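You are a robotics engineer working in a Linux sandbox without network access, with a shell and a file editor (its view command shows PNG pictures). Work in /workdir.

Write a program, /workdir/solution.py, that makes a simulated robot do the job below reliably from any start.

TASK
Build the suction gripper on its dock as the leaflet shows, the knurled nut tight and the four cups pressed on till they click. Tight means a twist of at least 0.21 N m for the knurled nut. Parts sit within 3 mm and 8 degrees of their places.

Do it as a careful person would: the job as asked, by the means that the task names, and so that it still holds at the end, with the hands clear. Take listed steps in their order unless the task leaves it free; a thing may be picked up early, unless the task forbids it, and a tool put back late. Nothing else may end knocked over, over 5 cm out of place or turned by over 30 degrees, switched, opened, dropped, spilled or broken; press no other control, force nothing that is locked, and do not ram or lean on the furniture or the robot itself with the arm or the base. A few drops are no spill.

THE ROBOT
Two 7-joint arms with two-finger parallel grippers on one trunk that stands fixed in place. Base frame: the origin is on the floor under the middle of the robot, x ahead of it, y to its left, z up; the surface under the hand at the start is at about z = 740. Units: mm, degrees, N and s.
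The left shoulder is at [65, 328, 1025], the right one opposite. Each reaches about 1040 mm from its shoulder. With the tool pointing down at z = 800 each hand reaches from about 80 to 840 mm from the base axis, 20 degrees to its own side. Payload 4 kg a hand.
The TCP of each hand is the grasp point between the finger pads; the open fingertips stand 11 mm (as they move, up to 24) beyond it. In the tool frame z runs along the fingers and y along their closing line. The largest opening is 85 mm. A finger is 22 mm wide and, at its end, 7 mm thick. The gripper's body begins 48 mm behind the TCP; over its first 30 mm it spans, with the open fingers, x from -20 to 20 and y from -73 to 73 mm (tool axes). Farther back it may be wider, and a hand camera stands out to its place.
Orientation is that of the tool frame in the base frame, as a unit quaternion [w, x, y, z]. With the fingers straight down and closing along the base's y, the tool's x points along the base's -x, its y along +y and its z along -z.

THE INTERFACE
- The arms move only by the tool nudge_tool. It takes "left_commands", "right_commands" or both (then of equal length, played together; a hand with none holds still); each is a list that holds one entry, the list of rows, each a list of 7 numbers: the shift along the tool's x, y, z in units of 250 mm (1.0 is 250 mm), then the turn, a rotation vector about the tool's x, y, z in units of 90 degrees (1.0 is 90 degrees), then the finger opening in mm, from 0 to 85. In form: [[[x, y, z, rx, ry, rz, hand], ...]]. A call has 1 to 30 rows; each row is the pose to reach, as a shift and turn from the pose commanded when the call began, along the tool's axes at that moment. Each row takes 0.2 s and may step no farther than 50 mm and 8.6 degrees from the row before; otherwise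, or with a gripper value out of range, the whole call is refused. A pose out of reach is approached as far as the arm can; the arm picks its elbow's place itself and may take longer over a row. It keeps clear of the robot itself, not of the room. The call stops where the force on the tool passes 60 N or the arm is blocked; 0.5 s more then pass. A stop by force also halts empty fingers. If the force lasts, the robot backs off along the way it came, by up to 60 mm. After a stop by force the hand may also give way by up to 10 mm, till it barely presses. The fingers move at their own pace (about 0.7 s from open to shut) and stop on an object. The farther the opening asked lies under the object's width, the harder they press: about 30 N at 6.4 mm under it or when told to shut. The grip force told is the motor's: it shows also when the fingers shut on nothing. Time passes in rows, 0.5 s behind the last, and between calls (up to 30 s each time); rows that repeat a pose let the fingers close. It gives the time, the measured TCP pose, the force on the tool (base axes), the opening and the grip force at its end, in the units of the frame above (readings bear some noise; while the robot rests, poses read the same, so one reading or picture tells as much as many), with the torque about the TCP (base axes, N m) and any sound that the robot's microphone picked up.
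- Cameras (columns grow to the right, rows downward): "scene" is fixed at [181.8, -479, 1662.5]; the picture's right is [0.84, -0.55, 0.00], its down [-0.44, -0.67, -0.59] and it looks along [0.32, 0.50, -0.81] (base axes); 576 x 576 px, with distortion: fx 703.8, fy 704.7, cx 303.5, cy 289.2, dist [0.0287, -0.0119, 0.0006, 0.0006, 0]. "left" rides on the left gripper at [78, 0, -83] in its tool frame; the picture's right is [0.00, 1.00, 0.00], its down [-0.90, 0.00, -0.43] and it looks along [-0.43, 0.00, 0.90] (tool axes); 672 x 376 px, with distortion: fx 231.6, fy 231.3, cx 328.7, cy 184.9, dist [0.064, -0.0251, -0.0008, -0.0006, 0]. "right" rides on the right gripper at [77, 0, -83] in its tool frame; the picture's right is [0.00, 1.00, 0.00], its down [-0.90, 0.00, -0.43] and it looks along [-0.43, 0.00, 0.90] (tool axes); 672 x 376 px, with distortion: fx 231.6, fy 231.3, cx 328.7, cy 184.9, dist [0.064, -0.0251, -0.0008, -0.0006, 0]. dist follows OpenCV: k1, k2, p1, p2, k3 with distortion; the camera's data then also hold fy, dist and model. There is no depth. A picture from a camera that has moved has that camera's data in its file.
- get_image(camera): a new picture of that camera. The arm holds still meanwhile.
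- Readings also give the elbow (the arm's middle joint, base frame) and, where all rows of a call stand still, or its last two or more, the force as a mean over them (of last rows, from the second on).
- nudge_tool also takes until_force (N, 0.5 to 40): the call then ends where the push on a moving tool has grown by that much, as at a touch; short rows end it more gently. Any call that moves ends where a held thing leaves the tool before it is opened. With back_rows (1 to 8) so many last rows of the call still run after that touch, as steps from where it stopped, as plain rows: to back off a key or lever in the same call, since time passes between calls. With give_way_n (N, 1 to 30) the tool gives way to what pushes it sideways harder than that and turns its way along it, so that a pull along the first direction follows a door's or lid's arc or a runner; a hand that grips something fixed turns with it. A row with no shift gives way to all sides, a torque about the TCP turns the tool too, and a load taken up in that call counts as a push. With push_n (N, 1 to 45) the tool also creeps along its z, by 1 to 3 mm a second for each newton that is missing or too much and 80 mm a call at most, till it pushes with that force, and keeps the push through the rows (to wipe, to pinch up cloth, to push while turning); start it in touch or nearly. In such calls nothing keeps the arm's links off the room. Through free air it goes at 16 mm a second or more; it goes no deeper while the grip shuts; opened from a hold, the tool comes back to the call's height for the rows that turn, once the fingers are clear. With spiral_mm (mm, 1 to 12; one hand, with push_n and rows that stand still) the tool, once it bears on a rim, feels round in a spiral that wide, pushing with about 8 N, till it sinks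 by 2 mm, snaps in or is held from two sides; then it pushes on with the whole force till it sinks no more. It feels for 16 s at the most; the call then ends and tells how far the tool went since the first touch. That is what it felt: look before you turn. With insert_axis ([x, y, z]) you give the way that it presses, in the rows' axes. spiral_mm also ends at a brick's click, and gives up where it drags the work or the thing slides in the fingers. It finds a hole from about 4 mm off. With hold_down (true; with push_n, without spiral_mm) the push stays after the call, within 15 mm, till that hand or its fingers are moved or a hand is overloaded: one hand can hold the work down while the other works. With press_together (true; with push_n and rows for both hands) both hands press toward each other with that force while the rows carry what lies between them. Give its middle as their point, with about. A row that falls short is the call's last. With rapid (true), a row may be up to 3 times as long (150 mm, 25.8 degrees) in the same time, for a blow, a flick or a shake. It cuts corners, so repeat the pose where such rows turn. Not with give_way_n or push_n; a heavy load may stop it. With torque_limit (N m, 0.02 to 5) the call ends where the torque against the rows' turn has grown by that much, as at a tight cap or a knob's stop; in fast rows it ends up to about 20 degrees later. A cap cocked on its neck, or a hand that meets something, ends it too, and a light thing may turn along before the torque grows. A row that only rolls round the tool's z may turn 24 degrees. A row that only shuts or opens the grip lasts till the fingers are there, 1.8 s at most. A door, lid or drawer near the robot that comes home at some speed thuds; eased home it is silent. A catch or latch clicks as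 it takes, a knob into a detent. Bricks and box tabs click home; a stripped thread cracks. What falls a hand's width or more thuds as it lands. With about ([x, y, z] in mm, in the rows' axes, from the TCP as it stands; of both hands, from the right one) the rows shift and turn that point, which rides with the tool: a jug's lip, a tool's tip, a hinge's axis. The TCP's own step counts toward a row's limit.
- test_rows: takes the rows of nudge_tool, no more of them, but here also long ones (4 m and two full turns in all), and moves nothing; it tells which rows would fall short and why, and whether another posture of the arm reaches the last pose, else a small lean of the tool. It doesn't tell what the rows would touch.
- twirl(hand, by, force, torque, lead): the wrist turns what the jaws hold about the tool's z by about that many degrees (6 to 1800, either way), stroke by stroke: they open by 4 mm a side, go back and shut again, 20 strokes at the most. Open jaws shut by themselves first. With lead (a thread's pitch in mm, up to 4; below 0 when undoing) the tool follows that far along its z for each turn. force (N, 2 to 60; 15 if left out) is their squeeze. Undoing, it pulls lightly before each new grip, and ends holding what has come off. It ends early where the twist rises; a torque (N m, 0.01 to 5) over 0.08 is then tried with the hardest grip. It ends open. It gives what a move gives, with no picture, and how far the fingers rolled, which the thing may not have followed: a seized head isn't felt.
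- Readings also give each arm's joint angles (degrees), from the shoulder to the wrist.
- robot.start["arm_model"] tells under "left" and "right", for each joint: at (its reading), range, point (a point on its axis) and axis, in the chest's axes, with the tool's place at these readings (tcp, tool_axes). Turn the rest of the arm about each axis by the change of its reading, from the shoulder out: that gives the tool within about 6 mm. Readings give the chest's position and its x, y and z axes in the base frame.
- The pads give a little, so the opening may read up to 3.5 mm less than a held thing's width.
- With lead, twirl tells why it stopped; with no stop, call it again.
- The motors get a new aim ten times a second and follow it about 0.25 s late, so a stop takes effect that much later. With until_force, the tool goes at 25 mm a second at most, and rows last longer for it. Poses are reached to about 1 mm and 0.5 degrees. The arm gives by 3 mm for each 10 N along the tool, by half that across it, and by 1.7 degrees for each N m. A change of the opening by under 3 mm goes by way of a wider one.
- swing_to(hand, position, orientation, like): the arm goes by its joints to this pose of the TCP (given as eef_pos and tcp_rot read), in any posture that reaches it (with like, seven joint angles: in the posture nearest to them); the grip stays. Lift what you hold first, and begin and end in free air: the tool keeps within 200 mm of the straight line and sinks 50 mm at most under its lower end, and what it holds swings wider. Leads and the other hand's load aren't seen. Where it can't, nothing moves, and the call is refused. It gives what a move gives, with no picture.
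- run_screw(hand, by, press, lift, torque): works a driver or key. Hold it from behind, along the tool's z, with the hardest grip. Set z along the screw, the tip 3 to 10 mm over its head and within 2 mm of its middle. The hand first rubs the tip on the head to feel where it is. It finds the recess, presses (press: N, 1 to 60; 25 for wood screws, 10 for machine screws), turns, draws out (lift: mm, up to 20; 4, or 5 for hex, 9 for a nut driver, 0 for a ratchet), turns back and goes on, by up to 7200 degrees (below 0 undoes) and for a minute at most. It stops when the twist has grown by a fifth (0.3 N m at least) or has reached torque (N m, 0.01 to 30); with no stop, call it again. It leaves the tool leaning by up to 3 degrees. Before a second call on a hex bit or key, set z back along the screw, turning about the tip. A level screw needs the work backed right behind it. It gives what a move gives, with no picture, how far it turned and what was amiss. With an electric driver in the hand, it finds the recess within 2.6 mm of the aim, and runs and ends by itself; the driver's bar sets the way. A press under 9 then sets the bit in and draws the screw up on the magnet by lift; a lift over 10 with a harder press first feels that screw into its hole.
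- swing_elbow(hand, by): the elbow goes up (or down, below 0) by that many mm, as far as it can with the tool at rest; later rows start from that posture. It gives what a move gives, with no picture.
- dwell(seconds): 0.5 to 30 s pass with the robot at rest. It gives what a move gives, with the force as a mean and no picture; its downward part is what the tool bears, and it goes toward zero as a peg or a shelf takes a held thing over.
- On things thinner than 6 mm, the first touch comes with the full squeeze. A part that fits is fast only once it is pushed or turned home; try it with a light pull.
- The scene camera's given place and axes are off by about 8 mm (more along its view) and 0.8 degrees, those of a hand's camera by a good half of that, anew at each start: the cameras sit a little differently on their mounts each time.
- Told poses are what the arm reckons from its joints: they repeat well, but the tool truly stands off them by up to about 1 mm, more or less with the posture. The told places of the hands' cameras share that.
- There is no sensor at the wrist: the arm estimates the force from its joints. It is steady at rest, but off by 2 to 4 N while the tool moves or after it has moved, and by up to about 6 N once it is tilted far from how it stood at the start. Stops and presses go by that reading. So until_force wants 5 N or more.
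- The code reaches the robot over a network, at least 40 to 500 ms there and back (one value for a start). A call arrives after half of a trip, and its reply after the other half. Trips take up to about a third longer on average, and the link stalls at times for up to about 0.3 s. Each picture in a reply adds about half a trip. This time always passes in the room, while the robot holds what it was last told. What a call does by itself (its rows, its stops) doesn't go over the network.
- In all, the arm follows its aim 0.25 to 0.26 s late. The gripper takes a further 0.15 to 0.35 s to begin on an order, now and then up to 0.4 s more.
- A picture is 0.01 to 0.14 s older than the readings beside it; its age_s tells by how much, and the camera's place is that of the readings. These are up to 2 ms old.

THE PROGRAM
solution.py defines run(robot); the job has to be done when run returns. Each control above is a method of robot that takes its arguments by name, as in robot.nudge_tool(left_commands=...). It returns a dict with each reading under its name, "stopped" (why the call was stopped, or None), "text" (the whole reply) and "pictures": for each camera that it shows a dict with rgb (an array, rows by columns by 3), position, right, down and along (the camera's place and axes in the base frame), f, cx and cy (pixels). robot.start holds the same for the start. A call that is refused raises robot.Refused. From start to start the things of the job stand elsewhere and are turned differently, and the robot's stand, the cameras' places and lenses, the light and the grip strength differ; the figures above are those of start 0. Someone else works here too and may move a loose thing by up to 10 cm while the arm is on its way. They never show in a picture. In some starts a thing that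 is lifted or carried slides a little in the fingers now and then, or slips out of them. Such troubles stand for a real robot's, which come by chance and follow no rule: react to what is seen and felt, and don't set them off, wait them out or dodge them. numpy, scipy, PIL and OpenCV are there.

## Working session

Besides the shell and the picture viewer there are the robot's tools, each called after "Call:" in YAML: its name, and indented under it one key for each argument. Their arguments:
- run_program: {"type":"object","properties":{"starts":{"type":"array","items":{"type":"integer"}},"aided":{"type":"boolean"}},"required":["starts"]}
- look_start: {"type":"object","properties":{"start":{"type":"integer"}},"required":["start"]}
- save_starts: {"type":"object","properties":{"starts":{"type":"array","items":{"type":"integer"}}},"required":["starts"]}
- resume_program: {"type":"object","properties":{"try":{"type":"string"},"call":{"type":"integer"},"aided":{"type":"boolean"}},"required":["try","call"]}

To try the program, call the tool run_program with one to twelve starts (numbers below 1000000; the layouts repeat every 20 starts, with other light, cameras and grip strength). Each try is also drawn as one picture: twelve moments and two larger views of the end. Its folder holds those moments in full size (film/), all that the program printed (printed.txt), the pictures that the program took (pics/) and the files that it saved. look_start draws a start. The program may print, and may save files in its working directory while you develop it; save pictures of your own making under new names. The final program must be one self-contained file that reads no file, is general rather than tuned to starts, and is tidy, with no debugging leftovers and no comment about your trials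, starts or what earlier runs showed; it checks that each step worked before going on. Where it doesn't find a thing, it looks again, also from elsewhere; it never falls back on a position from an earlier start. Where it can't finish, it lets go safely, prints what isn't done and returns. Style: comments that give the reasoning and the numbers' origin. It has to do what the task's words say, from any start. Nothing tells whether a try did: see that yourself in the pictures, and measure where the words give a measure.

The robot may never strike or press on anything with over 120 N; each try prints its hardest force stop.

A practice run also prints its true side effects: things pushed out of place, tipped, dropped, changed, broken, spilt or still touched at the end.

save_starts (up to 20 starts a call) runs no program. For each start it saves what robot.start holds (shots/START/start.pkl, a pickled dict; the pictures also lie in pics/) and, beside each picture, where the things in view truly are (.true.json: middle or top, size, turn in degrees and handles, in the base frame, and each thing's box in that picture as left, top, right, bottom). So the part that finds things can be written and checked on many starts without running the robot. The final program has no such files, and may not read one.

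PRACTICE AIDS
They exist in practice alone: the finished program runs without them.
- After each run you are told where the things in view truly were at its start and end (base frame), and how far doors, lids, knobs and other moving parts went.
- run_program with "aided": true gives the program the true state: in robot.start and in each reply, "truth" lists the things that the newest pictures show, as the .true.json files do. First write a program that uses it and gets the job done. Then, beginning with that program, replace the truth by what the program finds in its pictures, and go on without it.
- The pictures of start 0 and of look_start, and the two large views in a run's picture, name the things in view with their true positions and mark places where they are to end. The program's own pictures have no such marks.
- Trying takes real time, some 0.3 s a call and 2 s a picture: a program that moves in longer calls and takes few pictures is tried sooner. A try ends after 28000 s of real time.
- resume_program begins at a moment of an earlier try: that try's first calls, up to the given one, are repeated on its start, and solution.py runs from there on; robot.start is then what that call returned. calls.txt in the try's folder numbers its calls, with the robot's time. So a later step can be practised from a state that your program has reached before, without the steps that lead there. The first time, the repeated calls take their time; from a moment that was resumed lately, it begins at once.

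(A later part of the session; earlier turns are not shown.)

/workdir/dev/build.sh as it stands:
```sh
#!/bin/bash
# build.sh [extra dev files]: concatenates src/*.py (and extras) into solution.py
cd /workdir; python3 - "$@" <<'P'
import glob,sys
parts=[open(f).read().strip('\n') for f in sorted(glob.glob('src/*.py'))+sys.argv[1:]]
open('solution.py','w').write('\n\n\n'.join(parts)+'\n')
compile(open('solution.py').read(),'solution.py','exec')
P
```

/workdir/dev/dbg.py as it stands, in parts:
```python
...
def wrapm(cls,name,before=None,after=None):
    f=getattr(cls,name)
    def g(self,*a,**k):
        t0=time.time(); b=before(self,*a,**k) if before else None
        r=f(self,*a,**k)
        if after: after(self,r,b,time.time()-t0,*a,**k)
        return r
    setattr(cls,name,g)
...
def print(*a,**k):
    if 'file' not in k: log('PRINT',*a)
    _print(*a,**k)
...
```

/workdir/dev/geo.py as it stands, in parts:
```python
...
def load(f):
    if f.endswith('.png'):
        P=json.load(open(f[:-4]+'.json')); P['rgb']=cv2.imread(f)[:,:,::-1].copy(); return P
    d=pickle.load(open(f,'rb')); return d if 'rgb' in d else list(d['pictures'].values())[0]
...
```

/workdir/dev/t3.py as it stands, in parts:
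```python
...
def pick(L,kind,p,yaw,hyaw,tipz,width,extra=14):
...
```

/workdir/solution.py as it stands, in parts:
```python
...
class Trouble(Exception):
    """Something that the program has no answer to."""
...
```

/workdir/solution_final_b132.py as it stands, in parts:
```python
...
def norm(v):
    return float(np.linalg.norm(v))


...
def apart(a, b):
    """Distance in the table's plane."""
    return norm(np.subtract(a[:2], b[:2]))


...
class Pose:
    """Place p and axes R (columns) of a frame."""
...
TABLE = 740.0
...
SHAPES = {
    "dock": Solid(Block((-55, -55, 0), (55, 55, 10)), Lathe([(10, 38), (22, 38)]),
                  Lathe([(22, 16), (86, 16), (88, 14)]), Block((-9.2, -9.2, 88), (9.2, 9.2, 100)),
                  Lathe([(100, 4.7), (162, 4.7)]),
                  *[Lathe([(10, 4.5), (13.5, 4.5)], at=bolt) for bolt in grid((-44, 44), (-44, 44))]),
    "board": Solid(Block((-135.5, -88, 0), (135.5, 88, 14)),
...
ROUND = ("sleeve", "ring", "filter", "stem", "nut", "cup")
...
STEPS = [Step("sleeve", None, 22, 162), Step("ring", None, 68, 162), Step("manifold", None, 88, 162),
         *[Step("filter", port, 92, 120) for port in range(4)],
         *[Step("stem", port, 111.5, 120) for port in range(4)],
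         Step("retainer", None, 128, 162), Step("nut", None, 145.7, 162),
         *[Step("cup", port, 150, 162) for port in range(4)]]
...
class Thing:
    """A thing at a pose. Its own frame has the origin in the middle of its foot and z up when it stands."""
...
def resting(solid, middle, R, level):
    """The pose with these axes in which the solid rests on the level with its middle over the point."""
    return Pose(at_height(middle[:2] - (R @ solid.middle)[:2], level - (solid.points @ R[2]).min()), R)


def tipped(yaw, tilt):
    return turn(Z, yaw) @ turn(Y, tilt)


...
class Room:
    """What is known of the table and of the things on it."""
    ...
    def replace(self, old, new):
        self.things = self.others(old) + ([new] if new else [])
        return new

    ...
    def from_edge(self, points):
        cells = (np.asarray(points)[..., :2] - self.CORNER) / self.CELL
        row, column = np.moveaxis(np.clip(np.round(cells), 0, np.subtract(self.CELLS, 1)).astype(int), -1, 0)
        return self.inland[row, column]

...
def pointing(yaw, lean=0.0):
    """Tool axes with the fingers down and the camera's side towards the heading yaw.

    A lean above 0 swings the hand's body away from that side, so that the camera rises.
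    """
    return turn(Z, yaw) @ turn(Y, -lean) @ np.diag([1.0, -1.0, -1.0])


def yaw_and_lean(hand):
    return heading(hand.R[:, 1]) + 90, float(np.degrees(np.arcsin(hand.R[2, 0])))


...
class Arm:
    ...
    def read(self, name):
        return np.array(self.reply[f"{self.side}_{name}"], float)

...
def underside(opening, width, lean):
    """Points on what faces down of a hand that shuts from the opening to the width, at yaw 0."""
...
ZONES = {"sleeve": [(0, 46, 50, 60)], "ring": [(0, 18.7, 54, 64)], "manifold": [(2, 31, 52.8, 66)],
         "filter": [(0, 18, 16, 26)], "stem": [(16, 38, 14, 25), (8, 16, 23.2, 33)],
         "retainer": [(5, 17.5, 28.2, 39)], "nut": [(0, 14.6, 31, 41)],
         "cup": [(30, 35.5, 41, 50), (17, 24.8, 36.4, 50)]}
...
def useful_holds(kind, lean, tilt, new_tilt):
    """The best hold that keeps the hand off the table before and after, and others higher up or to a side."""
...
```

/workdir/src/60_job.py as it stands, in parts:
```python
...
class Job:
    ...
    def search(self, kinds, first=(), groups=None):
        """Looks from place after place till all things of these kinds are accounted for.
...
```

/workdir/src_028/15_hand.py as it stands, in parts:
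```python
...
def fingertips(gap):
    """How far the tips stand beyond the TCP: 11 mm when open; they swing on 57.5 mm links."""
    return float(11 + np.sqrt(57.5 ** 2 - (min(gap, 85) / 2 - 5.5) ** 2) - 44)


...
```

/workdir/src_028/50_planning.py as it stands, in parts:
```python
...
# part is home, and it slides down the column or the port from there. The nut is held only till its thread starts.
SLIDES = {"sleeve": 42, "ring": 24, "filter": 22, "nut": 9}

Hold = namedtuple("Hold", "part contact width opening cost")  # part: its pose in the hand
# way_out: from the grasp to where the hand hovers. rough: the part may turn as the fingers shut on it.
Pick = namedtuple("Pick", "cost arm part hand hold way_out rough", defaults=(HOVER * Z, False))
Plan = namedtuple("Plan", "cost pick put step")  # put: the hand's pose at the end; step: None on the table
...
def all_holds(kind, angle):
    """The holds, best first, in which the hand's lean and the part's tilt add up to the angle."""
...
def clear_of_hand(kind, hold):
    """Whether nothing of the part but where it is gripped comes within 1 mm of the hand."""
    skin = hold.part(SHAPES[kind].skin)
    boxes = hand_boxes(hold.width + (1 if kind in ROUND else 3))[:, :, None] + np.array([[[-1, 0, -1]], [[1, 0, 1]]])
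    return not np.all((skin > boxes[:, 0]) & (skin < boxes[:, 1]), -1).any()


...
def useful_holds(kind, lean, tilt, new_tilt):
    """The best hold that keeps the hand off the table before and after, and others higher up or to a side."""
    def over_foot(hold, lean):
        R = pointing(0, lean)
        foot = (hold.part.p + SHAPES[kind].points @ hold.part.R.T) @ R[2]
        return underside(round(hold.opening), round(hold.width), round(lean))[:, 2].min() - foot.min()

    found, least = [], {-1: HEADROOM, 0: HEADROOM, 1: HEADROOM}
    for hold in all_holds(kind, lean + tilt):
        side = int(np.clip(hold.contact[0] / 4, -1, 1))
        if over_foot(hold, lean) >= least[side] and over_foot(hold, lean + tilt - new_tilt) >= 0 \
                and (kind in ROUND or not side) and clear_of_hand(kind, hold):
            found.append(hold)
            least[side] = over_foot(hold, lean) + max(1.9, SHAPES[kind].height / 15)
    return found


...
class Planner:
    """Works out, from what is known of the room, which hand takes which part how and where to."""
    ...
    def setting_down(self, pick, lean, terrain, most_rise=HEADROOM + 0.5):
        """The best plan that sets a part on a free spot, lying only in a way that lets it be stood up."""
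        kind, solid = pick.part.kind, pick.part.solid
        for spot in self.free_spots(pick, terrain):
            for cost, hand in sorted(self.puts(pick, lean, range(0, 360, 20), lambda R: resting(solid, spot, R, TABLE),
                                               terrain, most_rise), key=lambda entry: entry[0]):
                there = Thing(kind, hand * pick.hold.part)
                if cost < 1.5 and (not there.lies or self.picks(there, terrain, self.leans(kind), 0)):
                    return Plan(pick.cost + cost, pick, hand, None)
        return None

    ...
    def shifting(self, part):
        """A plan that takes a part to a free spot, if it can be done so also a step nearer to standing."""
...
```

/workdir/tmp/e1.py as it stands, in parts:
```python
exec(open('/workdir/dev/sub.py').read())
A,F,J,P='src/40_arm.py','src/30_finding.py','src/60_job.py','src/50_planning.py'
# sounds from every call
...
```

```bash
cd /workdir/runs; grep -E "^ +[0-9.]+ c[0-9]+ (left|right) \[" 032_start253/log.txt; awk '$1>395 && $1<720' 032_start253/log.txt | grep -v "STEP\|seat (" | cut -c1-215 | head -120
```

```text
  80.2 c25 left [-6.37  0.69 -1.93] [-0.62  0.27  0.44] [0.09 0.11]
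  80.2 c25 right [-0.02 -1.49  1.48] [ 0.49  0.88 -0.23] [0.04 0.11]
 398.5 c153    look v046 right [ 424.8  -149.84  848.94] gap 25.9
 398.5 c153     now filter [ 422.3 -148.5  747.9] tilt 90.0 yaw 119.4 m1.42 moved 2.8 TRUE [422.0, -148.0, 748.0] tilt 90 err [ 0.3 -0.5 -0.1]
 398.5 c153 PLAN r filter [ 422.3 -148.5  747.9] t90 c6.1/7.1 y119 l-51 w16 tip6.9 -> [ 400. -100.] t0 +3.0 y120 l39 (0.3s)
 407.7 c156       swing_elbow {'by': 300} [ 413.9 -132.2  837.7] F [ 0.8  0.7 -1.1] gap 85.2 j [ 20  30 -12 111   9  39  81]   
 407.7 c157    look v047 right [ 411.78 -132.56  837.32] gap 85.2
 407.7 c157     now nut [401.6 -10.2 747.3] tilt 0.0 yaw -0.0 m1.45 moved 3.7 TRUE [404.0, -11.0, 747.0] tilt 0 err [-2.4  0.8  0.3]
 407.7 c157     now filter [ 419.7 -146.8  747.9] tilt 90.0 yaw 121.1 m1.39 moved 3.2 TRUE [422.0, -148.0, 748.0] tilt 90 err [-2.3  1.2 -0.1]
 407.7 c157 PLAN r filter [ 419.7 -146.8  747.9] t90 c5.6/6.6 y121 l-51 w16 tip6.9 -> [ 400. -100.] t0 +3.0 y120 l39 (0.0s)
 414.9 c159       nudge_tool {'until_force': 10.0} [ 413.4 -131.7  768.4] F [ 1.1  1.3 -0.2] gap 25.6 j [ 69  57  13 103  40  56  28]   
 416.3 c161    look v048 right [ 411.58 -132.36  767.02] gap 16.1
 416.3 c161     in hand 11.4 [ 0.  -0.   0.3 -0.3  0. ] 0.24 [10.9 -0.  -0.2 -1.1 -0. ] 0.40 TRUE [423.0, -148.0, 748.0] tilt 91 err [-8.5 10.9  0.2]
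 431.1 c166    look v049 right [366.9  -52.04 932.98] gap 84.8
 431.1 c166     now filter [ 420.  -149.6  747.9] tilt 90.0 yaw 116.5 m1.57 moved 2.8 TRUE [420.0, -149.0, 748.0] tilt 90 err [ 0.  -0.6 -0.1]
 431.1 c166 PRINT Trying again: the filter is not in the fingers as planned.
 431.1 c166 CHECK
 434.9 c168    look v050 right [504.7  -49.33 943.59] gap 84.8
 434.9 c168     HOME filter 0.0  TRUE [587.0, 3.0, 841.0] tilt 0 err [-0.1 -0.4  0. ]
 434.9 c168     HOME filter 0.0  TRUE [640.0, -50.0, 841.0] tilt 0 err [-1.   0.7  0. ]
 434.9 c168 PLAN r filter [ 474.6 -526.9  747.9] t90 c6.1/7.2 y-160 l-51 w16 tip6.9 -> [ 425. -500.] t0 +3.0 y-140 l39 (0.4s)
 444.9 c170       swing_elbow {'by': 300} [ 460.2 -532.4  838.5] F [-0.3  0.9 -1.3] gap 84.8 j [  -9   35   27  104  -21   46 -114]   
 444.9 c171    look v051 right [ 458.74 -534.38  837.88] gap 84.8
 444.9 c171     now filter [ 472.9 -527.3  747.9] tilt 90.0 yaw 20.2 m1.51 moved 1.8 TRUE [474.0, -526.0, 748.0] tilt 90 err [-1.1 -1.3 -0.1]
 444.9 c171 PLAN r filter [ 472.9 -527.3  747.9] t90 c5.6/6.7 y-160 l-51 w16 tip6.9 -> [ 425. -500.] t0 +3.0 y-140 l39 (0.0s)
 451.5 c173       swing_elbow {'by': 300} [ 458.7 -531.5  838.4] F [-1.6  3.4  1.6] gap 25.9 j [-61  41  -3 128 -91  48 -14]   
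 455.8 c174       nudge_tool {'until_force': 10.0} [ 458.  -531.5  767.6] F [-0.4  3.8  1.5] gap 25.9 j [ -61   53   -2  128 -102   50    2]   
 473.1 c180    look v052 right [ 378.01 -579.2   932.82] gap 84.8
 473.1 c180     now filter [ 522.8 -555.4  747.9] tilt 90.0 yaw 151.3 m1.52 moved 57.3 TRUE [522.0, -555.0, 748.0] tilt 90 err [ 0.8 -0.4 -0.1]
 473.1 c180     GONE filter [ 472.9 -527.3  747.9] tilt 90.0 yaw 20.2 m1.51 TRUE [522.0, -555.0, 748.0] tilt 90 err [-49.1  27.7  -0.1]
 473.1 c180 PRINT Trying again: the filter is not in the fingers as planned.
 473.1 c180 CHECK
 479.8 c182       swing_elbow {'by': 300} [504.6 -49.5 943.6] F [-0.2  2.2  0. ] gap 84.8 j [ 64  25  31 104   5  34 -41]   
 479.8 c183    look v053 right [504.62 -49.66 943.46] gap 84.8
 479.8 c183     HOME filter 0.0  TRUE [587.0, 3.0, 841.0] tilt 0 err [-0.1 -0.4  0. ]
 479.8 c183     HOME filter 0.0  TRUE [640.0, -50.0, 841.0] tilt 0 err [-0.8  0.9  0. ]
 479.8 c183 PLAN r filter [ 522.8 -555.4  747.9] t90 c1.6/1.6 y-29 l0 w16 tip9.0 -> [ 475. -525.] t90 +0.0 y-60 l0 (0.9s)
 488.0 c185       swing_elbow {'by': 300} [ 522.7 -555.4  837.5] F [ 1.   0.5 -1.2] gap 84.8 j [-21  40   8  90  -7  50   3]   
 488.0 c186    look v054 right [ 522.91 -555.79  837.12] gap 84.8
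 488.0 c186     now filter [ 523.2 -555.6  747.9] tilt 90.0 yaw 151.9 m1.46 moved 0.5 TRUE [522.0, -555.0, 748.0] tilt 90 err [ 1.2 -0.6 -0.1]
 488.0 c186 PLAN r filter [ 523.2 -555.6  747.9] t90 c0.8/0.8 y-28 l0 w16 tip9.0 -> [ 475. -525.] t90 +0.0 y-60 l0 (0.1s)
 493.9 c188       nudge_tool {'until_force': 10.0} [ 522.5 -554.3  768.7] F [-0.1  0.4  0.1] gap 25.9 j [-22  47   7  92  -8  42   4]   
 495.2 c190    look v055 right [ 522.91 -555.24  768.65] gap 16.1
 495.2 c190     in hand 0.8 [ 0.1  0.   0.2  0.6 -0. ] 0.57 [ 0.   0.   0.3  0.9 -0. ] 0.57 TRUE [522.0, -555.0, 748.0] tilt 90 err [ 1.3 -0.5 -0.2]
 498.1 c192    look v056 right [ 474.9  -525.87  803.35] gap 16.1
 498.1 c192     in hand 0.9 [-0.2  0.   0.2  0.2 -0. ] 0.73 [-0.1  0.   0.1  0.  -0. ] 0.73 TRUE [474.0, -525.0, 783.0] tilt 90 err [ 1.  -1.2 -0.8]
 501.8 c193       nudge_tool {'until_force': 8.0} [ 474.3 -524.1  770.1] F [1.  0.2 0.2] gap 16.1 j [-16  42  15 104 -17  36 -19]   
 505.5 c196    look v057 right [ 474.83 -525.39  839.72] gap 25.6
 505.5 c196     now filter [ 472.8 -527.5  747.9] tilt 90.0 yaw 119.0 m1.49 moved 2.4 TRUE [472.0, -526.0, 748.0] tilt 90 err [ 0.8 -1.5 -0.1]
 505.5 c196 PLAN r filter [ 472.8 -527.5  747.9] t90 c5.7/6.8 y119 l-51 w16 tip6.9 -> [ 425. -500.] t0 +3.0 y80 l39 (0.6s)
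 514.4 c199       swing_elbow {'by': 300} [ 464.4 -511.2  837.7] F [ 0.3 -0.5 -1.6] gap 85.2 j [-32  34 -10 104   8  43 136]   
 514.4 c200    look v058 right [ 462.   -511.55  837.39] gap 85.2
 514.4 c200     now filter [ 470.1 -526.   747.9] tilt 90.0 yaw 121.9 m1.44 moved 3.1 TRUE [472.0, -526.0, 748.0] tilt 90 err [-1.9  0.  -0.1]
 514.4 c200 PLAN r filter [ 470.1 -526.   747.9] t90 c1.1/1.1 y-58 l0 w16 tip9.0 -> [ 425. -500.] t90 +0.0 y-80 l0 (0.1s)
 523.0 c203       swing_elbow {'by': 300} [ 472.7 -526.   839.1] F [-0.5  0.2 -0.6] gap 85.2 j [-12  35  21 102 -16  46 -17]   
 523.0 c204    look v059 right [ 472.98 -527.23  838.34] gap 85.2
 523.0 c204     now filter [ 473.  -527.4  747.9] tilt 90.0 yaw 118.9 m1.51 moved 3.2 TRUE [472.0, -526.0, 748.0] tilt 90 err [ 1.  -1.4 -0.1]
 523.0 c204 PLAN r filter [ 473.  -527.4  747.9] t90 c5.7/6.8 y119 l-51 w16 tip6.9 -> [ 425. -500.] t0 +3.0 y80 l39 (0.0s)
 531.2 c207       swing_elbow {'by': 300} [ 464.1 -511.2  837.4] F [-0.1  0.1 -0.8] gap 85.2 j [-40  36 -23 104  19  45 126]   
 531.2 c208    look v060 right [ 461.72 -511.42  837.08] gap 85.2
 531.2 c208     now filter [ 470.  -525.9  747.9] tilt 90.0 yaw 120.5 m1.42 moved 3.4 TRUE [472.0, -526.0, 748.0] tilt 90 err [-2.   0.1 -0.1]
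 531.2 c208 PLAN r filter [ 470.  -525.9  747.9] t90 c6.6/6.7 y-59 l57 w16 tip8.2 -> [ 425. -500.] t0 +0.8 y-60 l-33 (0.2s)
 548.7 c211       nudge_tool {} [ 462.6 -447.6  866.6] F [ 2.8  0.3 -2.7] gap 26.4 j [-28  70 -67  76  61 117 176]   ['right hand out of reach, approached as far as the arm can: row 14 (row 14: joint 6, 7 at its end
 548.7 c211 UNTWIST [-27.5  70.3 -66.9  76.   61.2 117.4 175.5]
 549.5 c212       nudge_tool {} [ 461.9 -446.2  876.7] F [ 2.5 -0.6 -3.4] gap 26.4 j [-28  69 -67  76  61 118 175]   ['right hand out of reach, approached as far as the arm can: row 1 (row 1: joint 6, 7 at its end (
 571.5 c216       nudge_tool {} [ 462.9 -447.6  867. ] F [ 2.1  0.  -3. ] gap 26.4 j [-28  70 -67  76  61 117 176]   ['right hand out of reach, approached as far as the arm can: row 3 (row 3: joint 6, 7 at its end (
 571.5 c216 PRINT Trying again: the right arm stopped on its way: the pose is out of reach.
 571.5 c216 CHECK
 573.2 c217       nudge_tool {} [ 464.6 -425.5  870.5] F [ 1.9 -1.1 -3.2] gap 85.2 j [-26  70 -70  80  64 118 176]   ['right hand out of reach, approached as far as the arm can: row 2 (row 2: joint 6, 7 at its end (
 573.2 c217 UNTWIST [-25.5  70.3 -70.4  79.9  63.7 117.8 175.5]
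 574.1 c218       nudge_tool {} [ 462.8 -424.9  880. ] F [ 2.  -0.8 -2.6] gap 85.2 j [-26  69 -71  80  63 118 175]   ['right hand out of reach, approached as far as the arm can: row 1 (row 1: joint 6, 7 at its end (
 586.1 c221    look v061 right [505.6  -48.66 943.21] gap 85.2
 586.1 c221     HOME filter 0.0  TRUE [587.0, 3.0, 841.0] tilt 0 err [ 0.  -0.4  0. ]
 586.1 c221     HOME filter 0.0  TRUE [640.0, -50.0, 841.0] tilt 0 err [-1.1  0.6  0. ]
 586.1 c221 SEARCH ['filter']
 594.6 c223       swing_elbow {'by': 300} [ 446.4 -534.7  934.1] F [-0.7  2.4  0.4] gap 85.2 j [-63  22 -23 110 -23  43  87]   
 594.6 c224    look v062 right [ 445.89 -534.44  934.42] gap 85.2
 601.7 c226       swing_elbow {'by': 300} [ 444.7 -185.6  931.9] F [ 0.5  1.7 -1.3] gap 85.2 j [ 55  16  22 119  28  38 -86]   
 601.7 c227    look v063 right [ 445.21 -186.05  931.94] gap 85.2
 604.7 c229    look v064 right [430.42   0.56 934.04] gap 85.2
 607.9 c231    look v065 right [444.01 185.29 932.67] gap 85.2
 616.1 c234    look v066 left [445.28 535.04 932.75] gap 85.2
 616.1 c234     now cup [428.2 145.1 757.8] tilt 0.0 yaw 0.0 m1.60 moved 5.8 TRUE [426.0, 148.0, 758.0] tilt 0 err [ 2.2 -2.9 -0.2]
 619.2 c236    look v067 left [429.58 720.27 933.06] gap 85.2
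 622.7 c238    look v068 left [276.14 574.26 931.79] gap 85.2
 631.1 c241    look v069 left [302.82 197.28 930.37] gap 85.2
 631.1 c241     now cup [425.3 148.9 757.8] tilt 0.0 yaw 0.0 m1.66 moved 4.8 TRUE [426.0, 148.0, 758.0] tilt 0 err [-0.7  0.9 -0.2]
 636.4 c243    look v070 left [274.87 -94.28 932.95] gap 85.2
 643.0 c245    look v071 left [ 289.38 -215.26  932.09] gap 85.2
 653.4 c248    look v072 right [ 277.33 -575.05  932.22] gap 85.2
 656.9 c250    look v073 right [ 281.96 -720.1   932.83] gap 85.2
 660.8 c252    look v074 right [ 641.16 -480.12  929.84] gap 85.2
 665.0 c254       swing_elbow {'by': 300} [ 640.4 -240.4  932.2] F [0.  1.8 1. ] gap 85.2 j [ 26  29  22  98 -12  30   0]   
 665.0 c255    look v075 right [ 640.62 -240.05  932.16] gap 85.2
 669.8 c257       swing_elbow {'by': 300} [640.5  -0.2 933.5] F [-0.1  2.3  0.5] gap 85.2 j [ 48  41  21  75   0  44 -34]   
 669.8 c258    look v076 right [640.53   0.02 933.72] gap 85.2
 673.0 c260    look v077 right [655.18 185.48 933.04] gap 85.2
 679.7 c262       swing_elbow {'by': 300} [ 416.5 -541.1 1039.4] F [ 0.3  0.  -1.6] gap 85.2 j [-11  16  26  91  -7  75  38]   
 682.4 c264    look v078 left [640.17 480.3  934.36] gap 85.2
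 682.4 c264     now retainer [639.  100.4 748.8] tilt 0.0 yaw 36.7 m1.56 moved 4.6 TRUE [637.0, 103.0, 749.0] tilt 0 err [ 2.  -2.6 -0.2]
 685.7 c266    look v079 left [640.25 719.9  933.67] gap 85.2
 692.3 c269    look v080 right [ 514.51 -204.44  933.19] gap 85.2
 695.8 c271    look v081 right [ 513.11 -405.2   932.05] gap 85.2
 700.2 c273    look v082 right [475.94  50.43 932.52] gap 85.2
 704.3 c275       swing_elbow {'by': 300} [ 478.1 -150.   932.8] F [-0.4  0.3 -0.2] gap 85.2 j [ 49  16  21 119  16  25 -43]   
 704.3 c276    look v083 right [ 477.86 -150.02  932.78] gap 85.2
 704.3 c276 PLAN r filter [ 470.  -525.9  747.9] t90 c1.5/1.6 y-59 l0 w16 tip9.0 -> [ 425. -500.] t90 +0.0 y-80 l0 (0.4s)
 710.7 c278       swing_elbow {'by': 300} [ 469.4 -525.6  838.5] F [ 0.2  0.2 -0.2] gap 85.2 j [-21  34   7 102  -6  44 -28]   
 710.7 c279    look v084 right [ 469.78 -526.69  837.76] gap 85.2
 710.7 c279     now filter [ 472.8 -527.5  747.9] tilt 90.0 yaw 118.7 m1.48 moved 3.2 TRUE [472.0, -526.0, 748.0] tilt 90 err [ 0.8 -1.5 -0.1]
 710.7 c279 PLAN r filter [ 472.8 -527.5  747.9] t90 c5.7/6.7 y119 l-51 w16 tip6.9 -> [ 425. -500.] t0 +3.0 y80 l39 (0.0s)
 719.6 c282       swing_elbow {'by': 300} [ 464.4 -511.1  837.7] F [ 0.3  0.8 -0.4] gap 85.2 j [-36  35 -18 104  15  44 129]   
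 719.6 c283    look v085 right [ 462.11 -511.46  836.87] gap 85.2
 719.6 c283     now filter [ 470.2 -525.7  747.9] tilt 90.0 yaw 119.4 m1.43 moved 3.1 TRUE [472.0, -526.0, 748.0] tilt 90 err [-1.8  0.3 -0.1]
 719.6 c283 PLAN r filter [ 470.2 -525.7  747.9] t90 c1.1/1.1 y-61 l0 w16 tip9.0 -> [ 425. -500.] t90 +0.0 y-80 l0 (0.1s)
```

```bash
cd /workdir; cat > dev/k1.py <<'EOF'
exec(open('/workdir/dev/tools.py').read())
def over_foot(kind,hold, lean):
    R = pointing(0, lean)
    foot = (hold.part.p + SHAPES[kind].points @ hold.part.R.T) @ R[2]
    return underside(round(hold.opening), round(hold.width), round(lean))[:, 2].min() - foot.min()
def borne(kind,hold,lean,da=0,dz=0):
    """contact length if the hand stops short by da along the heading and is dz too high"""
    first,last,width,_=[z for z in ZONES[kind] if abs(z[2]-hold.width)<.1][0]
    R=pointing(0,lean); along=np.linspace(first,last,181)
    line=hold.part(along[:,None]*Z)-R.T@np.array([np.sign(-lean)*da,0,dz])-fingertips(width)*Z
    on=(np.abs(line[:,0])<11)&(line[:,2]<0)&(line[:,2]>-36)
    return on.mean()*(last-first),(along[on].min(),along[on].max()) if on.any() else None
for kind,tilt,new in (('filter',90,0),('stem',103,0),('cup',82,0),('cup',180,82)):
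  for lean in (-57,-51,-45,-39,-33,39,45,51,57):
    t=tilt if lean<0 else -tilt; n=np.sign(t)*new
    if abs(lean+t-n)>60: continue
    for h in useful_holds(kind,lean,t,n)[:2]:
        print(kind,t,'lean',lean,'->',lean+t-n,'w',h.width,'cost %.2f'%h.cost,'pick clear %.1f put clear %.1f'%(over_foot(kind,h,lean),over_foot(kind,h,lean+t-n)),'borne %.1f'%borne(kind,h,lean)[0],np.array(borne(kind,h,lean)[1]),'| +2.5,+1: %.1f'%borne(kind,h,lean,2.5,1)[0],'-2.5,+1: %.1f'%borne(kind,h,lean,-2.5,1)[0],'corner z %.1f'%( (np.array([11*np.sign(-lean),0,fingertips(h.width)])@pointing(0,lean)[2])-((h.part.p + SHAPES[kind].points @ h.part.R.T) @ pointing(0,lean)[2]).min()))
EOF
OMP_NUM_THREADS=1 python3 dev/k1.py; sed -n '/^def fingertips/,/^# ---/p' src/15_hand.py; cd runs; python3 - <<'EOF'
import re,glob
for f in sorted(glob.glob('032_*/log.txt')):
    L=open(f).read().split('\n'); plan=None; now=''
    for i,l in enumerate(L):
        m=re.search(r'PLAN (.) (\w+) .* t(\d+) c(\S+) y(\S+) l(-?\d+)',l.split('->')[0])
        if m: 
            if plan and int(plan[6])<-30 and now: print(f[4:12],plan[1],plan[2],'t',plan[3],'yaw',plan[5],'lean',plan[6],now)
            plan=m; now=''
        elif plan and ' now '+plan[2] in l and 'look' in ''.join(L[i-4:i]) and 'gap 8' in ''.join(L[i-4:i]): now=l[l.index('moved') if 'moved' in l else 0:][:80]
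        elif 'in hand' in l or 'PRINT' in l: plan=None
EOF
```

```text
filter 90 lean -51 -> 39 w 16 cost 2.31 pick clear 3.5 put clear 0.0 borne 7.8 [10.3 18. ] | +2.5,+1: 4.5 -2.5,+1: 7.0 corner z 3.5
filter -90 lean 51 -> -39 w 16 cost 2.31 pick clear 3.5 put clear 0.0 borne 7.8 [10.3 18. ] | +2.5,+1: 4.5 -2.5,+1: 7.0 corner z 3.5
filter -90 lean 57 -> -33 w 16 cost 2.35 pick clear 3.5 put clear 2.2 borne 6.7 [11.4 18. ] | +2.5,+1: 3.5 -2.5,+1: 7.3 corner z 3.5
stem 103 lean -51 -> 52 w 23.2 cost 1.33 pick clear 3.3 put clear 0.3 borne 8.0 [ 8. 16.] | +2.5,+1: 4.7 -2.5,+1: 8.0 corner z 3.3
stem 103 lean -51 -> 52 w 14 cost 2.31 pick clear 3.1 put clear 18.4 borne 7.8 [30.3 38. ] | +2.5,+1: 3.6 -2.5,+1: 7.9 corner z 3.1
stem 103 lean -45 -> 58 w 23.2 cost 1.38 pick clear 3.4 put clear 1.6 borne 7.7 [ 8.27 16.  ] | +2.5,+1: 3.1 -2.5,+1: 8.0 corner z 3.4
stem 103 lean -45 -> 58 w 14 cost 2.23 pick clear 3.2 put clear 16.9 borne 9.1 [28.96 38.  ] | +2.5,+1: 4.5 -2.5,+1: 8.3 corner z 3.2
stem -103 lean 45 -> -58 w 14 cost 2.23 pick clear 3.2 put clear 1.4 borne 9.1 [28.96 38.  ] | +2.5,+1: 4.5 -2.5,+1: 8.3 corner z 3.2
stem -103 lean 51 -> -52 w 14 cost 2.31 pick clear 3.1 put clear 17.1 borne 7.8 [30.3 38. ] | +2.5,+1: 3.6 -2.5,+1: 7.9 corner z 3.1
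stem -103 lean 57 -> -46 w 23.2 cost 1.62 pick clear 3.5 put clear 1.6 borne 6.9 [ 9.16 16.  ] | +2.5,+1: 3.1 -2.5,+1: 8.0 corner z 3.5
stem -103 lean 57 -> -46 w 14 cost 2.10 pick clear 3.2 put clear 15.2 borne 10.3 [25.66 35.92] | +2.5,+1: 7.3 -2.5,+1: 9.6 corner z 3.2
cup 82 lean -51 -> 31 w 41 cost 0.73 pick clear 4.4 put clear 17.7 borne 5.5 [30.  35.5] | +2.5,+1: 5.5 -2.5,+1: 5.5 corner z 4.5
cup 82 lean -51 -> 31 w 41 cost 0.99 pick clear 6.9 put clear 21.1 borne 5.5 [30.  35.5] | +2.5,+1: 5.5 -2.5,+1: 5.5 corner z 7.1
cup 82 lean -45 -> 37 w 41 cost 0.73 pick clear 4.5 put clear 17.3 borne 5.5 [30.  35.5] | +2.5,+1: 5.5 -2.5,+1: 5.5 corner z 4.5
cup 82 lean -45 -> 37 w 41 cost 0.99 pick clear 7.3 put clear 20.5 borne 5.5 [30.  35.5] | +2.5,+1: 5.5 -2.5,+1: 5.5 corner z 7.3
cup 82 lean -39 -> 43 w 41 cost 0.73 pick clear 4.5 put clear 17.2 borne 5.5 [30.  35.5] | +2.5,+1: 5.5 -2.5,+1: 5.5 corner z 4.5
cup 82 lean -39 -> 43 w 41 cost 0.99 pick clear 7.7 put clear 20.1 borne 5.5 [30.  35.5] | +2.5,+1: 5.5 -2.5,+1: 5.5 corner z 7.7
cup 82 lean -33 -> 49 w 41 cost 0.73 pick clear 4.8 put clear 17.2 borne 5.5 [30.  35.5] | +2.5,+1: 5.5 -2.5,+1: 5.5 corner z 4.8
cup 82 lean -33 -> 49 w 41 cost 0.93 pick clear 7.3 put clear 19.2 borne 5.5 [30.  35.5] | +2.5,+1: 5.5 -2.5,+1: 5.5 corner z 7.3
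cup -82 lean 39 -> -43 w 41 cost 0.73 pick clear 4.5 put clear 17.2 borne 5.5 [30.  35.5] | +2.5,+1: 5.5 -2.5,+1: 5.5 corner z 4.5
cup -82 lean 39 -> -43 w 41 cost 0.99 pick clear 7.7 put clear 20.1 borne 5.5 [30.  35.5] | +2.5,+1: 5.5 -2.5,+1: 5.5 corner z 7.7
cup -82 lean 45 -> -37 w 41 cost 0.73 pick clear 4.5 put clear 17.3 borne 5.5 [30.  35.5] | +2.5,+1: 5.5 -2.5,+1: 5.5 corner z 4.5
cup -82 lean 45 -> -37 w 41 cost 0.99 pick clear 7.3 put clear 20.5 borne 5.5 [30.  35.5] | +2.5,+1: 5.5 -2.5,+1: 5.5 corner z 7.3
cup -82 lean 51 -> -31 w 41 cost 0.73 pick clear 4.5 put clear 17.7 borne 5.5 [30.  35.5] | +2.5,+1: 5.5 -2.5,+1: 5.5 corner z 4.5
cup -82 lean 51 -> -31 w 41 cost 0.99 pick clear 7.1 put clear 21.1 borne 5.5 [30.  35.5] | +2.5,+1: 5.5 -2.5,+1: 5.5 corner z 7.1
cup -82 lean 57 -> -25 w 41 cost 0.73 pick clear 4.8 put clear 18.1 borne 5.5 [30.  35.5] | +2.5,+1: 5.5 -2.5,+1: 5.5 corner z 4.8
cup -82 lean 57 -> -25 w 41 cost 1.06 pick clear 7.5 put clear 22.7 borne 5.5 [30.  35.5] | +2.5,+1: 5.5 -2.5,+1: 5.5 corner z 7.5
cup 180 lean -51 -> 47 w 36.4 cost 0.98 pick clear 3.5 put clear 7.6 borne 7.8 [17.  24.8] | +2.5,+1: 6.2 -2.5,+1: 7.8 corner z 3.5
cup 180 lean -51 -> 47 w 36.4 cost 1.22 pick clear 3.2 put clear 0.2 borne 7.8 [17.  24.8] | +2.5,+1: 7.8 -2.5,+1: 7.8 corner z 3.3
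cup 180 lean -45 -> 53 w 36.4 cost 0.91 pick clear 3.3 put clear 6.5 borne 7.8 [17.  24.8] | +2.5,+1: 7.5 -2.5,+1: 7.8 corner z 3.3
cup 180 lean -45 -> 53 w 36.4 cost 1.26 pick clear 5.7 put clear 6.6 borne 7.8 [17.  24.8] | +2.5,+1: 4.7 -2.5,+1: 7.8 corner z 5.8
cup 180 lean -39 -> 59 w 36.4 cost 0.91 pick clear 3.8 put clear 6.3 borne 7.8 [17.  24.8] | +2.5,+1: 7.3 -2.5,+1: 7.8 corner z 3.8
cup 180 lean -39 -> 59 w 36.4 cost 1.27 pick clear 6.3 put clear 6.1 borne 7.8 [17.   24.76] | +2.5,+1: 4.7 -2.5,+1: 7.8 corner z 6.3
cup -180 lean 45 -> -53 w 36.4 cost 0.91 pick clear 3.3 put clear 2.1 borne 7.8 [17.  24.8] | +2.5,+1: 7.5 -2.5,+1: 7.8 corner z 3.3
cup -180 lean 45 -> -53 w 36.4 cost 1.26 pick clear 5.7 put clear 2.1 borne 7.8 [17.  24.8] | +2.5,+1: 4.7 -2.5,+1: 7.8 corner z 5.8
cup -180 lean 51 -> -47 w 36.4 cost 0.98 pick clear 3.5 put clear 7.6 borne 7.8 [17.  24.8] | +2.5,+1: 6.2 -2.5,+1: 7.8 corner z 3.5
cup -180 lean 51 -> -47 w 36.4 cost 1.22 pick clear 3.2 put clear 0.2 borne 7.8 [17.  24.8] | +2.5,+1: 7.8 -2.5,+1: 7.8 corner z 3.3
cup -180 lean 57 -> -41 w 36.4 cost 0.98 pick clear 3.2 put clear 8.1 borne 7.8 [17.  24.8] | +2.5,+1: 6.4 -2.5,+1: 7.8 corner z 3.2
cup -180 lean 57 -> -41 w 36.4 cost 1.22 pick clear 3.7 put clear 0.6 borne 7.8 [17.  24.8] | +2.5,+1: 7.8 -2.5,+1: 7.8 corner z 3.7
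def fingertips(gap):
    """How far the tips stand beyond the TCP: 11 mm when open; they swing on 57.5 mm links."""
    return float(11 + np.sqrt(57.5 ** 2 - (min(gap, 85) / 2 - 5.5) ** 2) - 44)


def finger_boxes(gap):
    """The two fingers from the tips back to the knuckles, as boxes in the tool's frame."""
    half, tip = gap / 2, fingertips(gap)
    boxes = []
    for wide, thick, back, front in ((11, 7.5, 38, 0), (9, 14, 38, 6), (19, 17, 62, 37), (15, 34, 80, 40)):
        boxes.append(((-wide, half, tip - back), (wide, half + thick, tip - front)))
        boxes.append(((-wide, -half - thick, tip - back), (wide, -half, tip - front)))
    return boxes


def hand_boxes(gap):
    """The whole hand as boxes, sized from pictures: fingers, links, body, wrist, a box on its back, the cameras."""
    near, far = max(56, gap / 2 + 20), max(68, gap / 2 + 32)
    return np.array(finger_boxes(gap) + [
        ((-15, gap / 2, -50), (15, near, -32)), ((-15, -near, -50), (15, -gap / 2, -32)),
        ((-20, -far, -104), (20, far, -48)), ((-38, -40, -190), (38, 40, -104)),
        ((-46, -46, -350), (46, 46, -190)), ((-57, -21, -122), (-29, 21, -84)),
        ((63, -25, -118), (92, 25, -84)), ((38, -25, -128), (101, 25, -98)),
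        ((38, -46, -178), (85, 46, -135))], float)
start14/ l cup t 82 yaw 89 lean -45 moved 2.4 TRUE [603.0, 172.0, 758.0] tilt 83 err [ 0.5  2.4 -0.1]
start14/ r cup t 180 yaw -140 lean -45 moved 0.4 TRUE [670.0, -268.0, 758.0] tilt 180 err [ 0.7 -0.3 -0.2]
start253 r filter t 90 yaw 119 lean -51 moved 3.2 TRUE [422.0, -148.0, 748.0] tilt 90 err [-2.3  1.2 -0.1]
start253 r filter t 90 yaw -160 lean -51 moved 1.8 TRUE [474.0, -526.0, 748.0] tilt 90 err [-1.1 -1.3 -0.1]
start253 r filter t 90 yaw 119 lean -51 moved 3.1 TRUE [472.0, -526.0, 748.0] tilt 90 err [-1.9  0.  -0.1]
start253 r filter t 90 yaw 119 lean -51 moved 3.4 TRUE [472.0, -526.0, 748.0] tilt 90 err [-2.   0.1 -0.1]
start253 r filter t 90 yaw 119 lean -51 moved 3.1 TRUE [472.0, -526.0, 748.0] tilt 90 err [-1.8  0.3 -0.1]
start35/ l cup t 180 yaw -180 lean -45 moved 4.9 TRUE [511.0, 28.0, 758.0] tilt 180 err [-3.1  0.8 -0.2]
start35/ l cup t 82 yaw -119 lean -33 moved 2.0 TRUE [526.0, 323.0, 758.0] tilt 83 err [-2.8 -1.1 -0.1]
start41/ r cup t 180 yaw 120 lean -45 moved 1.6 
start45/ r stem t 100 yaw -97 lean -45 moved 3.2 TRUE [486.0, -45.0, 751.0] tilt 93 err [ 1.  -1.7 -1.1]
start52/ l cup t 180 yaw -160 lean -39 moved 1.3 
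start52/ l cup t 82 yaw 143 lean -51 moved 3.8 
start53/ r filter t 90 yaw -100 lean -51 moved 0.2 TRUE [472.0, -523.0, 748.0] tilt 90 err [ 0.4 -1.5 -0.1]
start53/ l filter t 90 yaw -160 lean -51 moved 1.8 TRUE [400.0, -101.0, 748.0] tilt 90 err [ 1.1 -1.3 -0.1]
start74/ l cup t 82 yaw 89 lean -45 moved 3.3 TRUE [603.0, 172.0, 758.0] tilt 83 err [-0.5  1.7 -0.1]
start74/ r cup t 180 yaw -140 lean -45 moved 2.4 TRUE [670.0, -268.0, 758.0] tilt 180 err [-1.5  0.9 -0.2]
```

```bash
cd /workdir; cp -r src src_032; python3 - <<'EOF'
f='src/50_planning.py'; s=open(f).read()
def sub(old,new):
    global s
    assert s.count(old)==1,old
    s=s.replace(old,new)
sub('''SLIDES = {"sleeve": 42, "ring": 24, "filter": 22, "nut": 9}
''','''SLIDES = {"sleeve": 42, "ring": 24, "filter": 22, "nut": 9}
# How far the fingers may reach below the foot of a part that is being stood up. The short filter would else be held
# by its very end, from where it can be squeezed out; it is squat enough to stay standing when let go that high.
OVERHANGS = {"filter": 3}
''')
sub('''        if over_foot(hold, lean) >= least[side] and over_foot(hold, lean + tilt - new_tilt) >= 0 \\
                and (kind in ROUND or not side) and clear_of_hand(kind, hold):
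''','''        if (over_foot(hold, lean) >= least[side] and over_foot(hold, lean + tilt - new_tilt) >= -OVERHANGS.get(kind, 0)
                and (kind in ROUND or not side) and clear_of_hand(kind, hold)):
''')
sub('''                                               terrain, most_rise), key=lambda entry: entry[0]):
''','''                                               terrain, most_rise + OVERHANGS.get(kind, 0)),
                                     key=lambda entry: entry[0]):
''')
open(f,'w').write(s)
EOF
OMP_NUM_THREADS=1 python3 dev/k1.py | grep filter; sed -i 's/OVERHANGS = {"filter": 3}/OVERHANGS = {"filter": 4}/' src/50_planning.py; echo; OMP_NUM_THREADS=1 python3 dev/k1.py | grep filter
```

```text
filter 90 lean -51 -> 39 w 16 cost 2.30 pick clear 3.4 put clear -2.5 borne 9.1 [ 7.8 16.9] | +2.5,+1: 7.0 -2.5,+1: 7.2 corner z 3.4
filter 90 lean -45 -> 45 w 16 cost 2.21 pick clear 3.0 put clear -0.2 borne 7.6 [10.5 18. ] | +2.5,+1: 4.1 -2.5,+1: 7.9 corner z 3.0
filter 90 lean -39 -> 51 w 16 cost 2.36 pick clear 3.7 put clear -1.3 borne 7.5 [10.6 18. ] | +2.5,+1: 3.7 -2.5,+1: 6.6 corner z 3.7
filter 90 lean -33 -> 57 w 16 cost 2.24 pick clear 3.6 put clear -2.7 borne 9.0 [ 9.1 18. ] | +2.5,+1: 5.0 -2.5,+1: 7.3 corner z 3.6
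filter -90 lean 39 -> -51 w 16 cost 2.36 pick clear 3.6 put clear -1.3 borne 7.5 [10.6 18. ] | +2.5,+1: 3.7 -2.5,+1: 6.6 corner z 3.6
filter -90 lean 45 -> -45 w 16 cost 2.28 pick clear 3.3 put clear -2.0 borne 9.0 [ 9.1 18. ] | +2.5,+1: 5.5 -2.5,+1: 7.1 corner z 3.3
filter -90 lean 51 -> -39 w 16 cost 2.30 pick clear 3.4 put clear -2.5 borne 9.1 [ 7.8 16.9] | +2.5,+1: 7.0 -2.5,+1: 7.2 corner z 3.4
filter -90 lean 57 -> -33 w 16 cost 2.18 pick clear 3.1 put clear -1.1 borne 10.1 [ 7.9 18. ] | +2.5,+1: 7.1 -2.5,+1: 8.2 corner z 3.1

filter 90 lean -51 -> 39 w 16 cost 2.30 pick clear 3.4 put clear -2.5 borne 9.1 [ 7.8 16.9] | +2.5,+1: 7.0 -2.5,+1: 7.2 corner z 3.4
filter 90 lean -45 -> 45 w 16 cost 2.21 pick clear 3.0 put clear -0.2 borne 7.6 [10.5 18. ] | +2.5,+1: 4.1 -2.5,+1: 7.9 corner z 3.0
filter 90 lean -39 -> 51 w 16 cost 2.17 pick clear 3.1 put clear -3.7 borne 9.8 [ 7.5 17.3] | +2.5,+1: 6.9 -2.5,+1: 7.9 corner z 3.1
filter 90 lean -33 -> 57 w 16 cost 2.24 pick clear 3.6 put clear -2.7 borne 9.0 [ 9.1 18. ] | +2.5,+1: 5.0 -2.5,+1: 7.3 corner z 3.6
filter -90 lean 39 -> -51 w 16 cost 2.17 pick clear 3.0 put clear -3.7 borne 9.8 [ 7.5 17.3] | +2.5,+1: 6.9 -2.5,+1: 7.9 corner z 3.0
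filter -90 lean 45 -> -45 w 16 cost 2.28 pick clear 3.3 put clear -2.0 borne 9.0 [ 9.1 18. ] | +2.5,+1: 5.5 -2.5,+1: 7.1 corner z 3.3
filter -90 lean 51 -> -39 w 16 cost 2.30 pick clear 3.4 put clear -2.5 borne 9.1 [ 7.8 16.9] | +2.5,+1: 7.0 -2.5,+1: 7.2 corner z 3.4
filter -90 lean 57 -> -33 w 16 cost 2.18 pick clear 3.1 put clear -1.1 borne 10.1 [ 7.9 18. ] | +2.5,+1: 7.1 -2.5,+1: 8.2 corner z 3.1
```

```bash
cd /workdir; python3 - <<'EOF'
f='src/50_planning.py'; s=open(f).read()
def sub(old,new):
    global s
    assert s.count(old)==1,old
    s=s.replace(old,new)
sub('''# How far the fingers may reach below the foot of a part that is being stood up. The short filter would else be held
# by its very end, from where it can be squeezed out; it is squat enough to stay standing when let go that high.
''','''# To be stood up, the short filter is held this near its middle; held by its end it could be squeezed out. The
# fingers then reach up to as far below its foot, but it is squat enough to stay standing when let go that high.
''')
sub('''    for hold in all_holds(kind, lean + tilt):
        side = int(np.clip(hold.contact[0] / 4, -1, 1))
        if (over_foot(hold, lean) >= least[side] and over_foot(hold, lean + tilt - new_tilt) >= -OVERHANGS.get(kind, 0)
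                and (kind in ROUND or not side) and clear_of_hand(kind, hold)):
''','''    overhang = OVERHANGS.get(kind, 0) * (new_tilt != tilt)
    for hold in all_holds(kind, lean + tilt):
        if overhang and norm(hold.contact - hold.part(SHAPES[kind].middle)) > overhang:
            continue
        side = int(np.clip(hold.contact[0] / 4, -1, 1))
        if (over_foot(hold, lean) >= least[side] and over_foot(hold, lean + tilt - new_tilt) >= -overhang
                and (kind in ROUND or not side) and clear_of_hand(kind, hold)):
''')
open(f,'w').write(s)
EOF
OMP_NUM_THREADS=1 python3 dev/k1.py > tmp/k_new.txt; SRC=src_032 OMP_NUM_THREADS=1 python3 dev/k1.py > tmp/k_old.txt; diff tmp/k_old.txt tmp/k_new.txt
cat > dev/k2.py <<'EOF'
# how many places and headings of a lying filter can be stood up in one move
exec(open('/workdir/dev/tools.py').read())
st=pickle.load(open(sorted(glob.glob('/workdir/runs/032_start253/state*.pkl'))[6],'rb'))
class R: start=pickle.load(open('/workdir/shots/0/start.pkl','rb'))
arms=[Arm(R,s) for s in('left','right')]
for a in arms: a.pose=a.park
room=Room(); room.inland=st['inland']; room.twist=st['twist']; base=[Thing(k,Pose(*p)) for k,p,m in st['things']]
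room.mounted={STEPS[i]:base[j] for i,j in st['mounted'].items()}
base=[t for t in base if not(t.kind=='filter' and t.lies)]
rng=np.random.default_rng(0); c=Counter(); t0=time.time()
while sum(c.values())<60:
    xy=rng.uniform((300,-600),(760,500)); yaw=rng.uniform(0,360)
    if min(apart(xy,t.middle)-t.solid.span/2 for t in base if t.kind!='leaflet')<25 or room.from_edge(np.r_[xy,740])<20: continue
    f=Thing('filter',resting(SHAPES['filter'],xy,tipped(yaw,90),TABLE)); room.things=base+[f]
    p=Planner(room,arms).shifting(f)
    c[None if not p else (round(yaw_and_lean(p.pick.hand)[1]),round(Thing('filter',p.put*p.pick.hold.part).pose.tilt),round(Thing('filter',p.put*p.pick.hold.part).foot-740,1))]+=1
print(sorted(c.items(),key=str),'%.0fs'%(time.time()-t0))
EOF
OMP_NUM_THREADS=1 python3 dev/k2.py & SRC=src_032 OMP_NUM_THREADS=1 python3 dev/k2.py | sed 's/^/old /'; wait
```

```text
1,3c1,7
< filter 90 lean -51 -> 39 w 16 cost 2.31 pick clear 3.5 put clear 0.0 borne 7.8 [10.3 18. ] | +2.5,+1: 4.5 -2.5,+1: 7.0 corner z 3.5
< filter -90 lean 51 -> -39 w 16 cost 2.31 pick clear 3.5 put clear 0.0 borne 7.8 [10.3 18. ] | +2.5,+1: 4.5 -2.5,+1: 7.0 corner z 3.5
< filter -90 lean 57 -> -33 w 16 cost 2.35 pick clear 3.5 put clear 2.2 borne 6.7 [11.4 18. ] | +2.5,+1: 3.5 -2.5,+1: 7.3 corner z 3.5
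---
> filter 90 lean -51 -> 39 w 16 cost 2.30 pick clear 3.4 put clear -2.5 borne 9.1 [ 7.8 16.9] | +2.5,+1: 7.0 -2.5,+1: 7.2 corner z 3.4
> filter 90 lean -45 -> 45 w 16 cost 2.44 pick clear 3.7 put clear -3.7 borne 8.5 [ 7.6 16. ] | +2.5,+1: 6.5 -2.5,+1: 6.5 corner z 3.7
> filter 90 lean -39 -> 51 w 16 cost 2.17 pick clear 3.1 put clear -3.7 borne 9.8 [ 7.5 17.3] | +2.5,+1: 6.9 -2.5,+1: 7.9 corner z 3.1
> filter -90 lean 39 -> -51 w 16 cost 2.17 pick clear 3.0 put clear -3.7 borne 9.8 [ 7.5 17.3] | +2.5,+1: 6.9 -2.5,+1: 7.9 corner z 3.0
> filter -90 lean 45 -> -45 w 16 cost 2.44 pick clear 3.6 put clear -3.7 borne 8.5 [ 7.6 16. ] | +2.5,+1: 6.5 -2.5,+1: 6.5 corner z 3.6
> filter -90 lean 51 -> -39 w 16 cost 2.30 pick clear 3.4 put clear -2.5 borne 9.1 [ 7.8 16.9] | +2.5,+1: 7.0 -2.5,+1: 7.2 corner z 3.4
> filter -90 lean 57 -> -33 w 16 cost 2.18 pick clear 3.1 put clear -1.1 borne 10.1 [ 7.9 18. ] | +2.5,+1: 7.1 -2.5,+1: 8.2 corner z 3.1
[((-39, 0, np.float64(6.7)), 44), ((0, 90, np.float64(0.0)), 12), ((39, 0, np.float64(6.7)), 3), ((9, 90, np.float64(0.0)), 1)] 5s
old [((-51, 0, np.float64(3.0)), 32), ((0, 90, np.float64(0.0)), 21), ((21, 90, np.float64(0.0)), 1), ((51, 0, np.float64(3.0)), 5), ((9, 90, np.float64(0.0)), 1)] 6s
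```

```bash
cd /workdir; cat > dev/stop_filters.py <<'EOF'
def _stop(self,step):
    if step.kind=='stem': raise Trouble('filters done')
wrapm(Job,'do',_stop)
EOF
dev/build.sh; python3 dev/lint.py; awk 'length>120' solution.py | wc -l; dev/build.sh dev/dbg.py dev/stop_filters.py; tail -4 solution.py
```

```text
unused def run
unused arg edges eye
unused arg visible_edges eye
unused arg visible_edges step
0

def _stop(self,step):
    if step.kind=='stem': raise Trouble('filters done')
wrapm(Job,'do',_stop)
```

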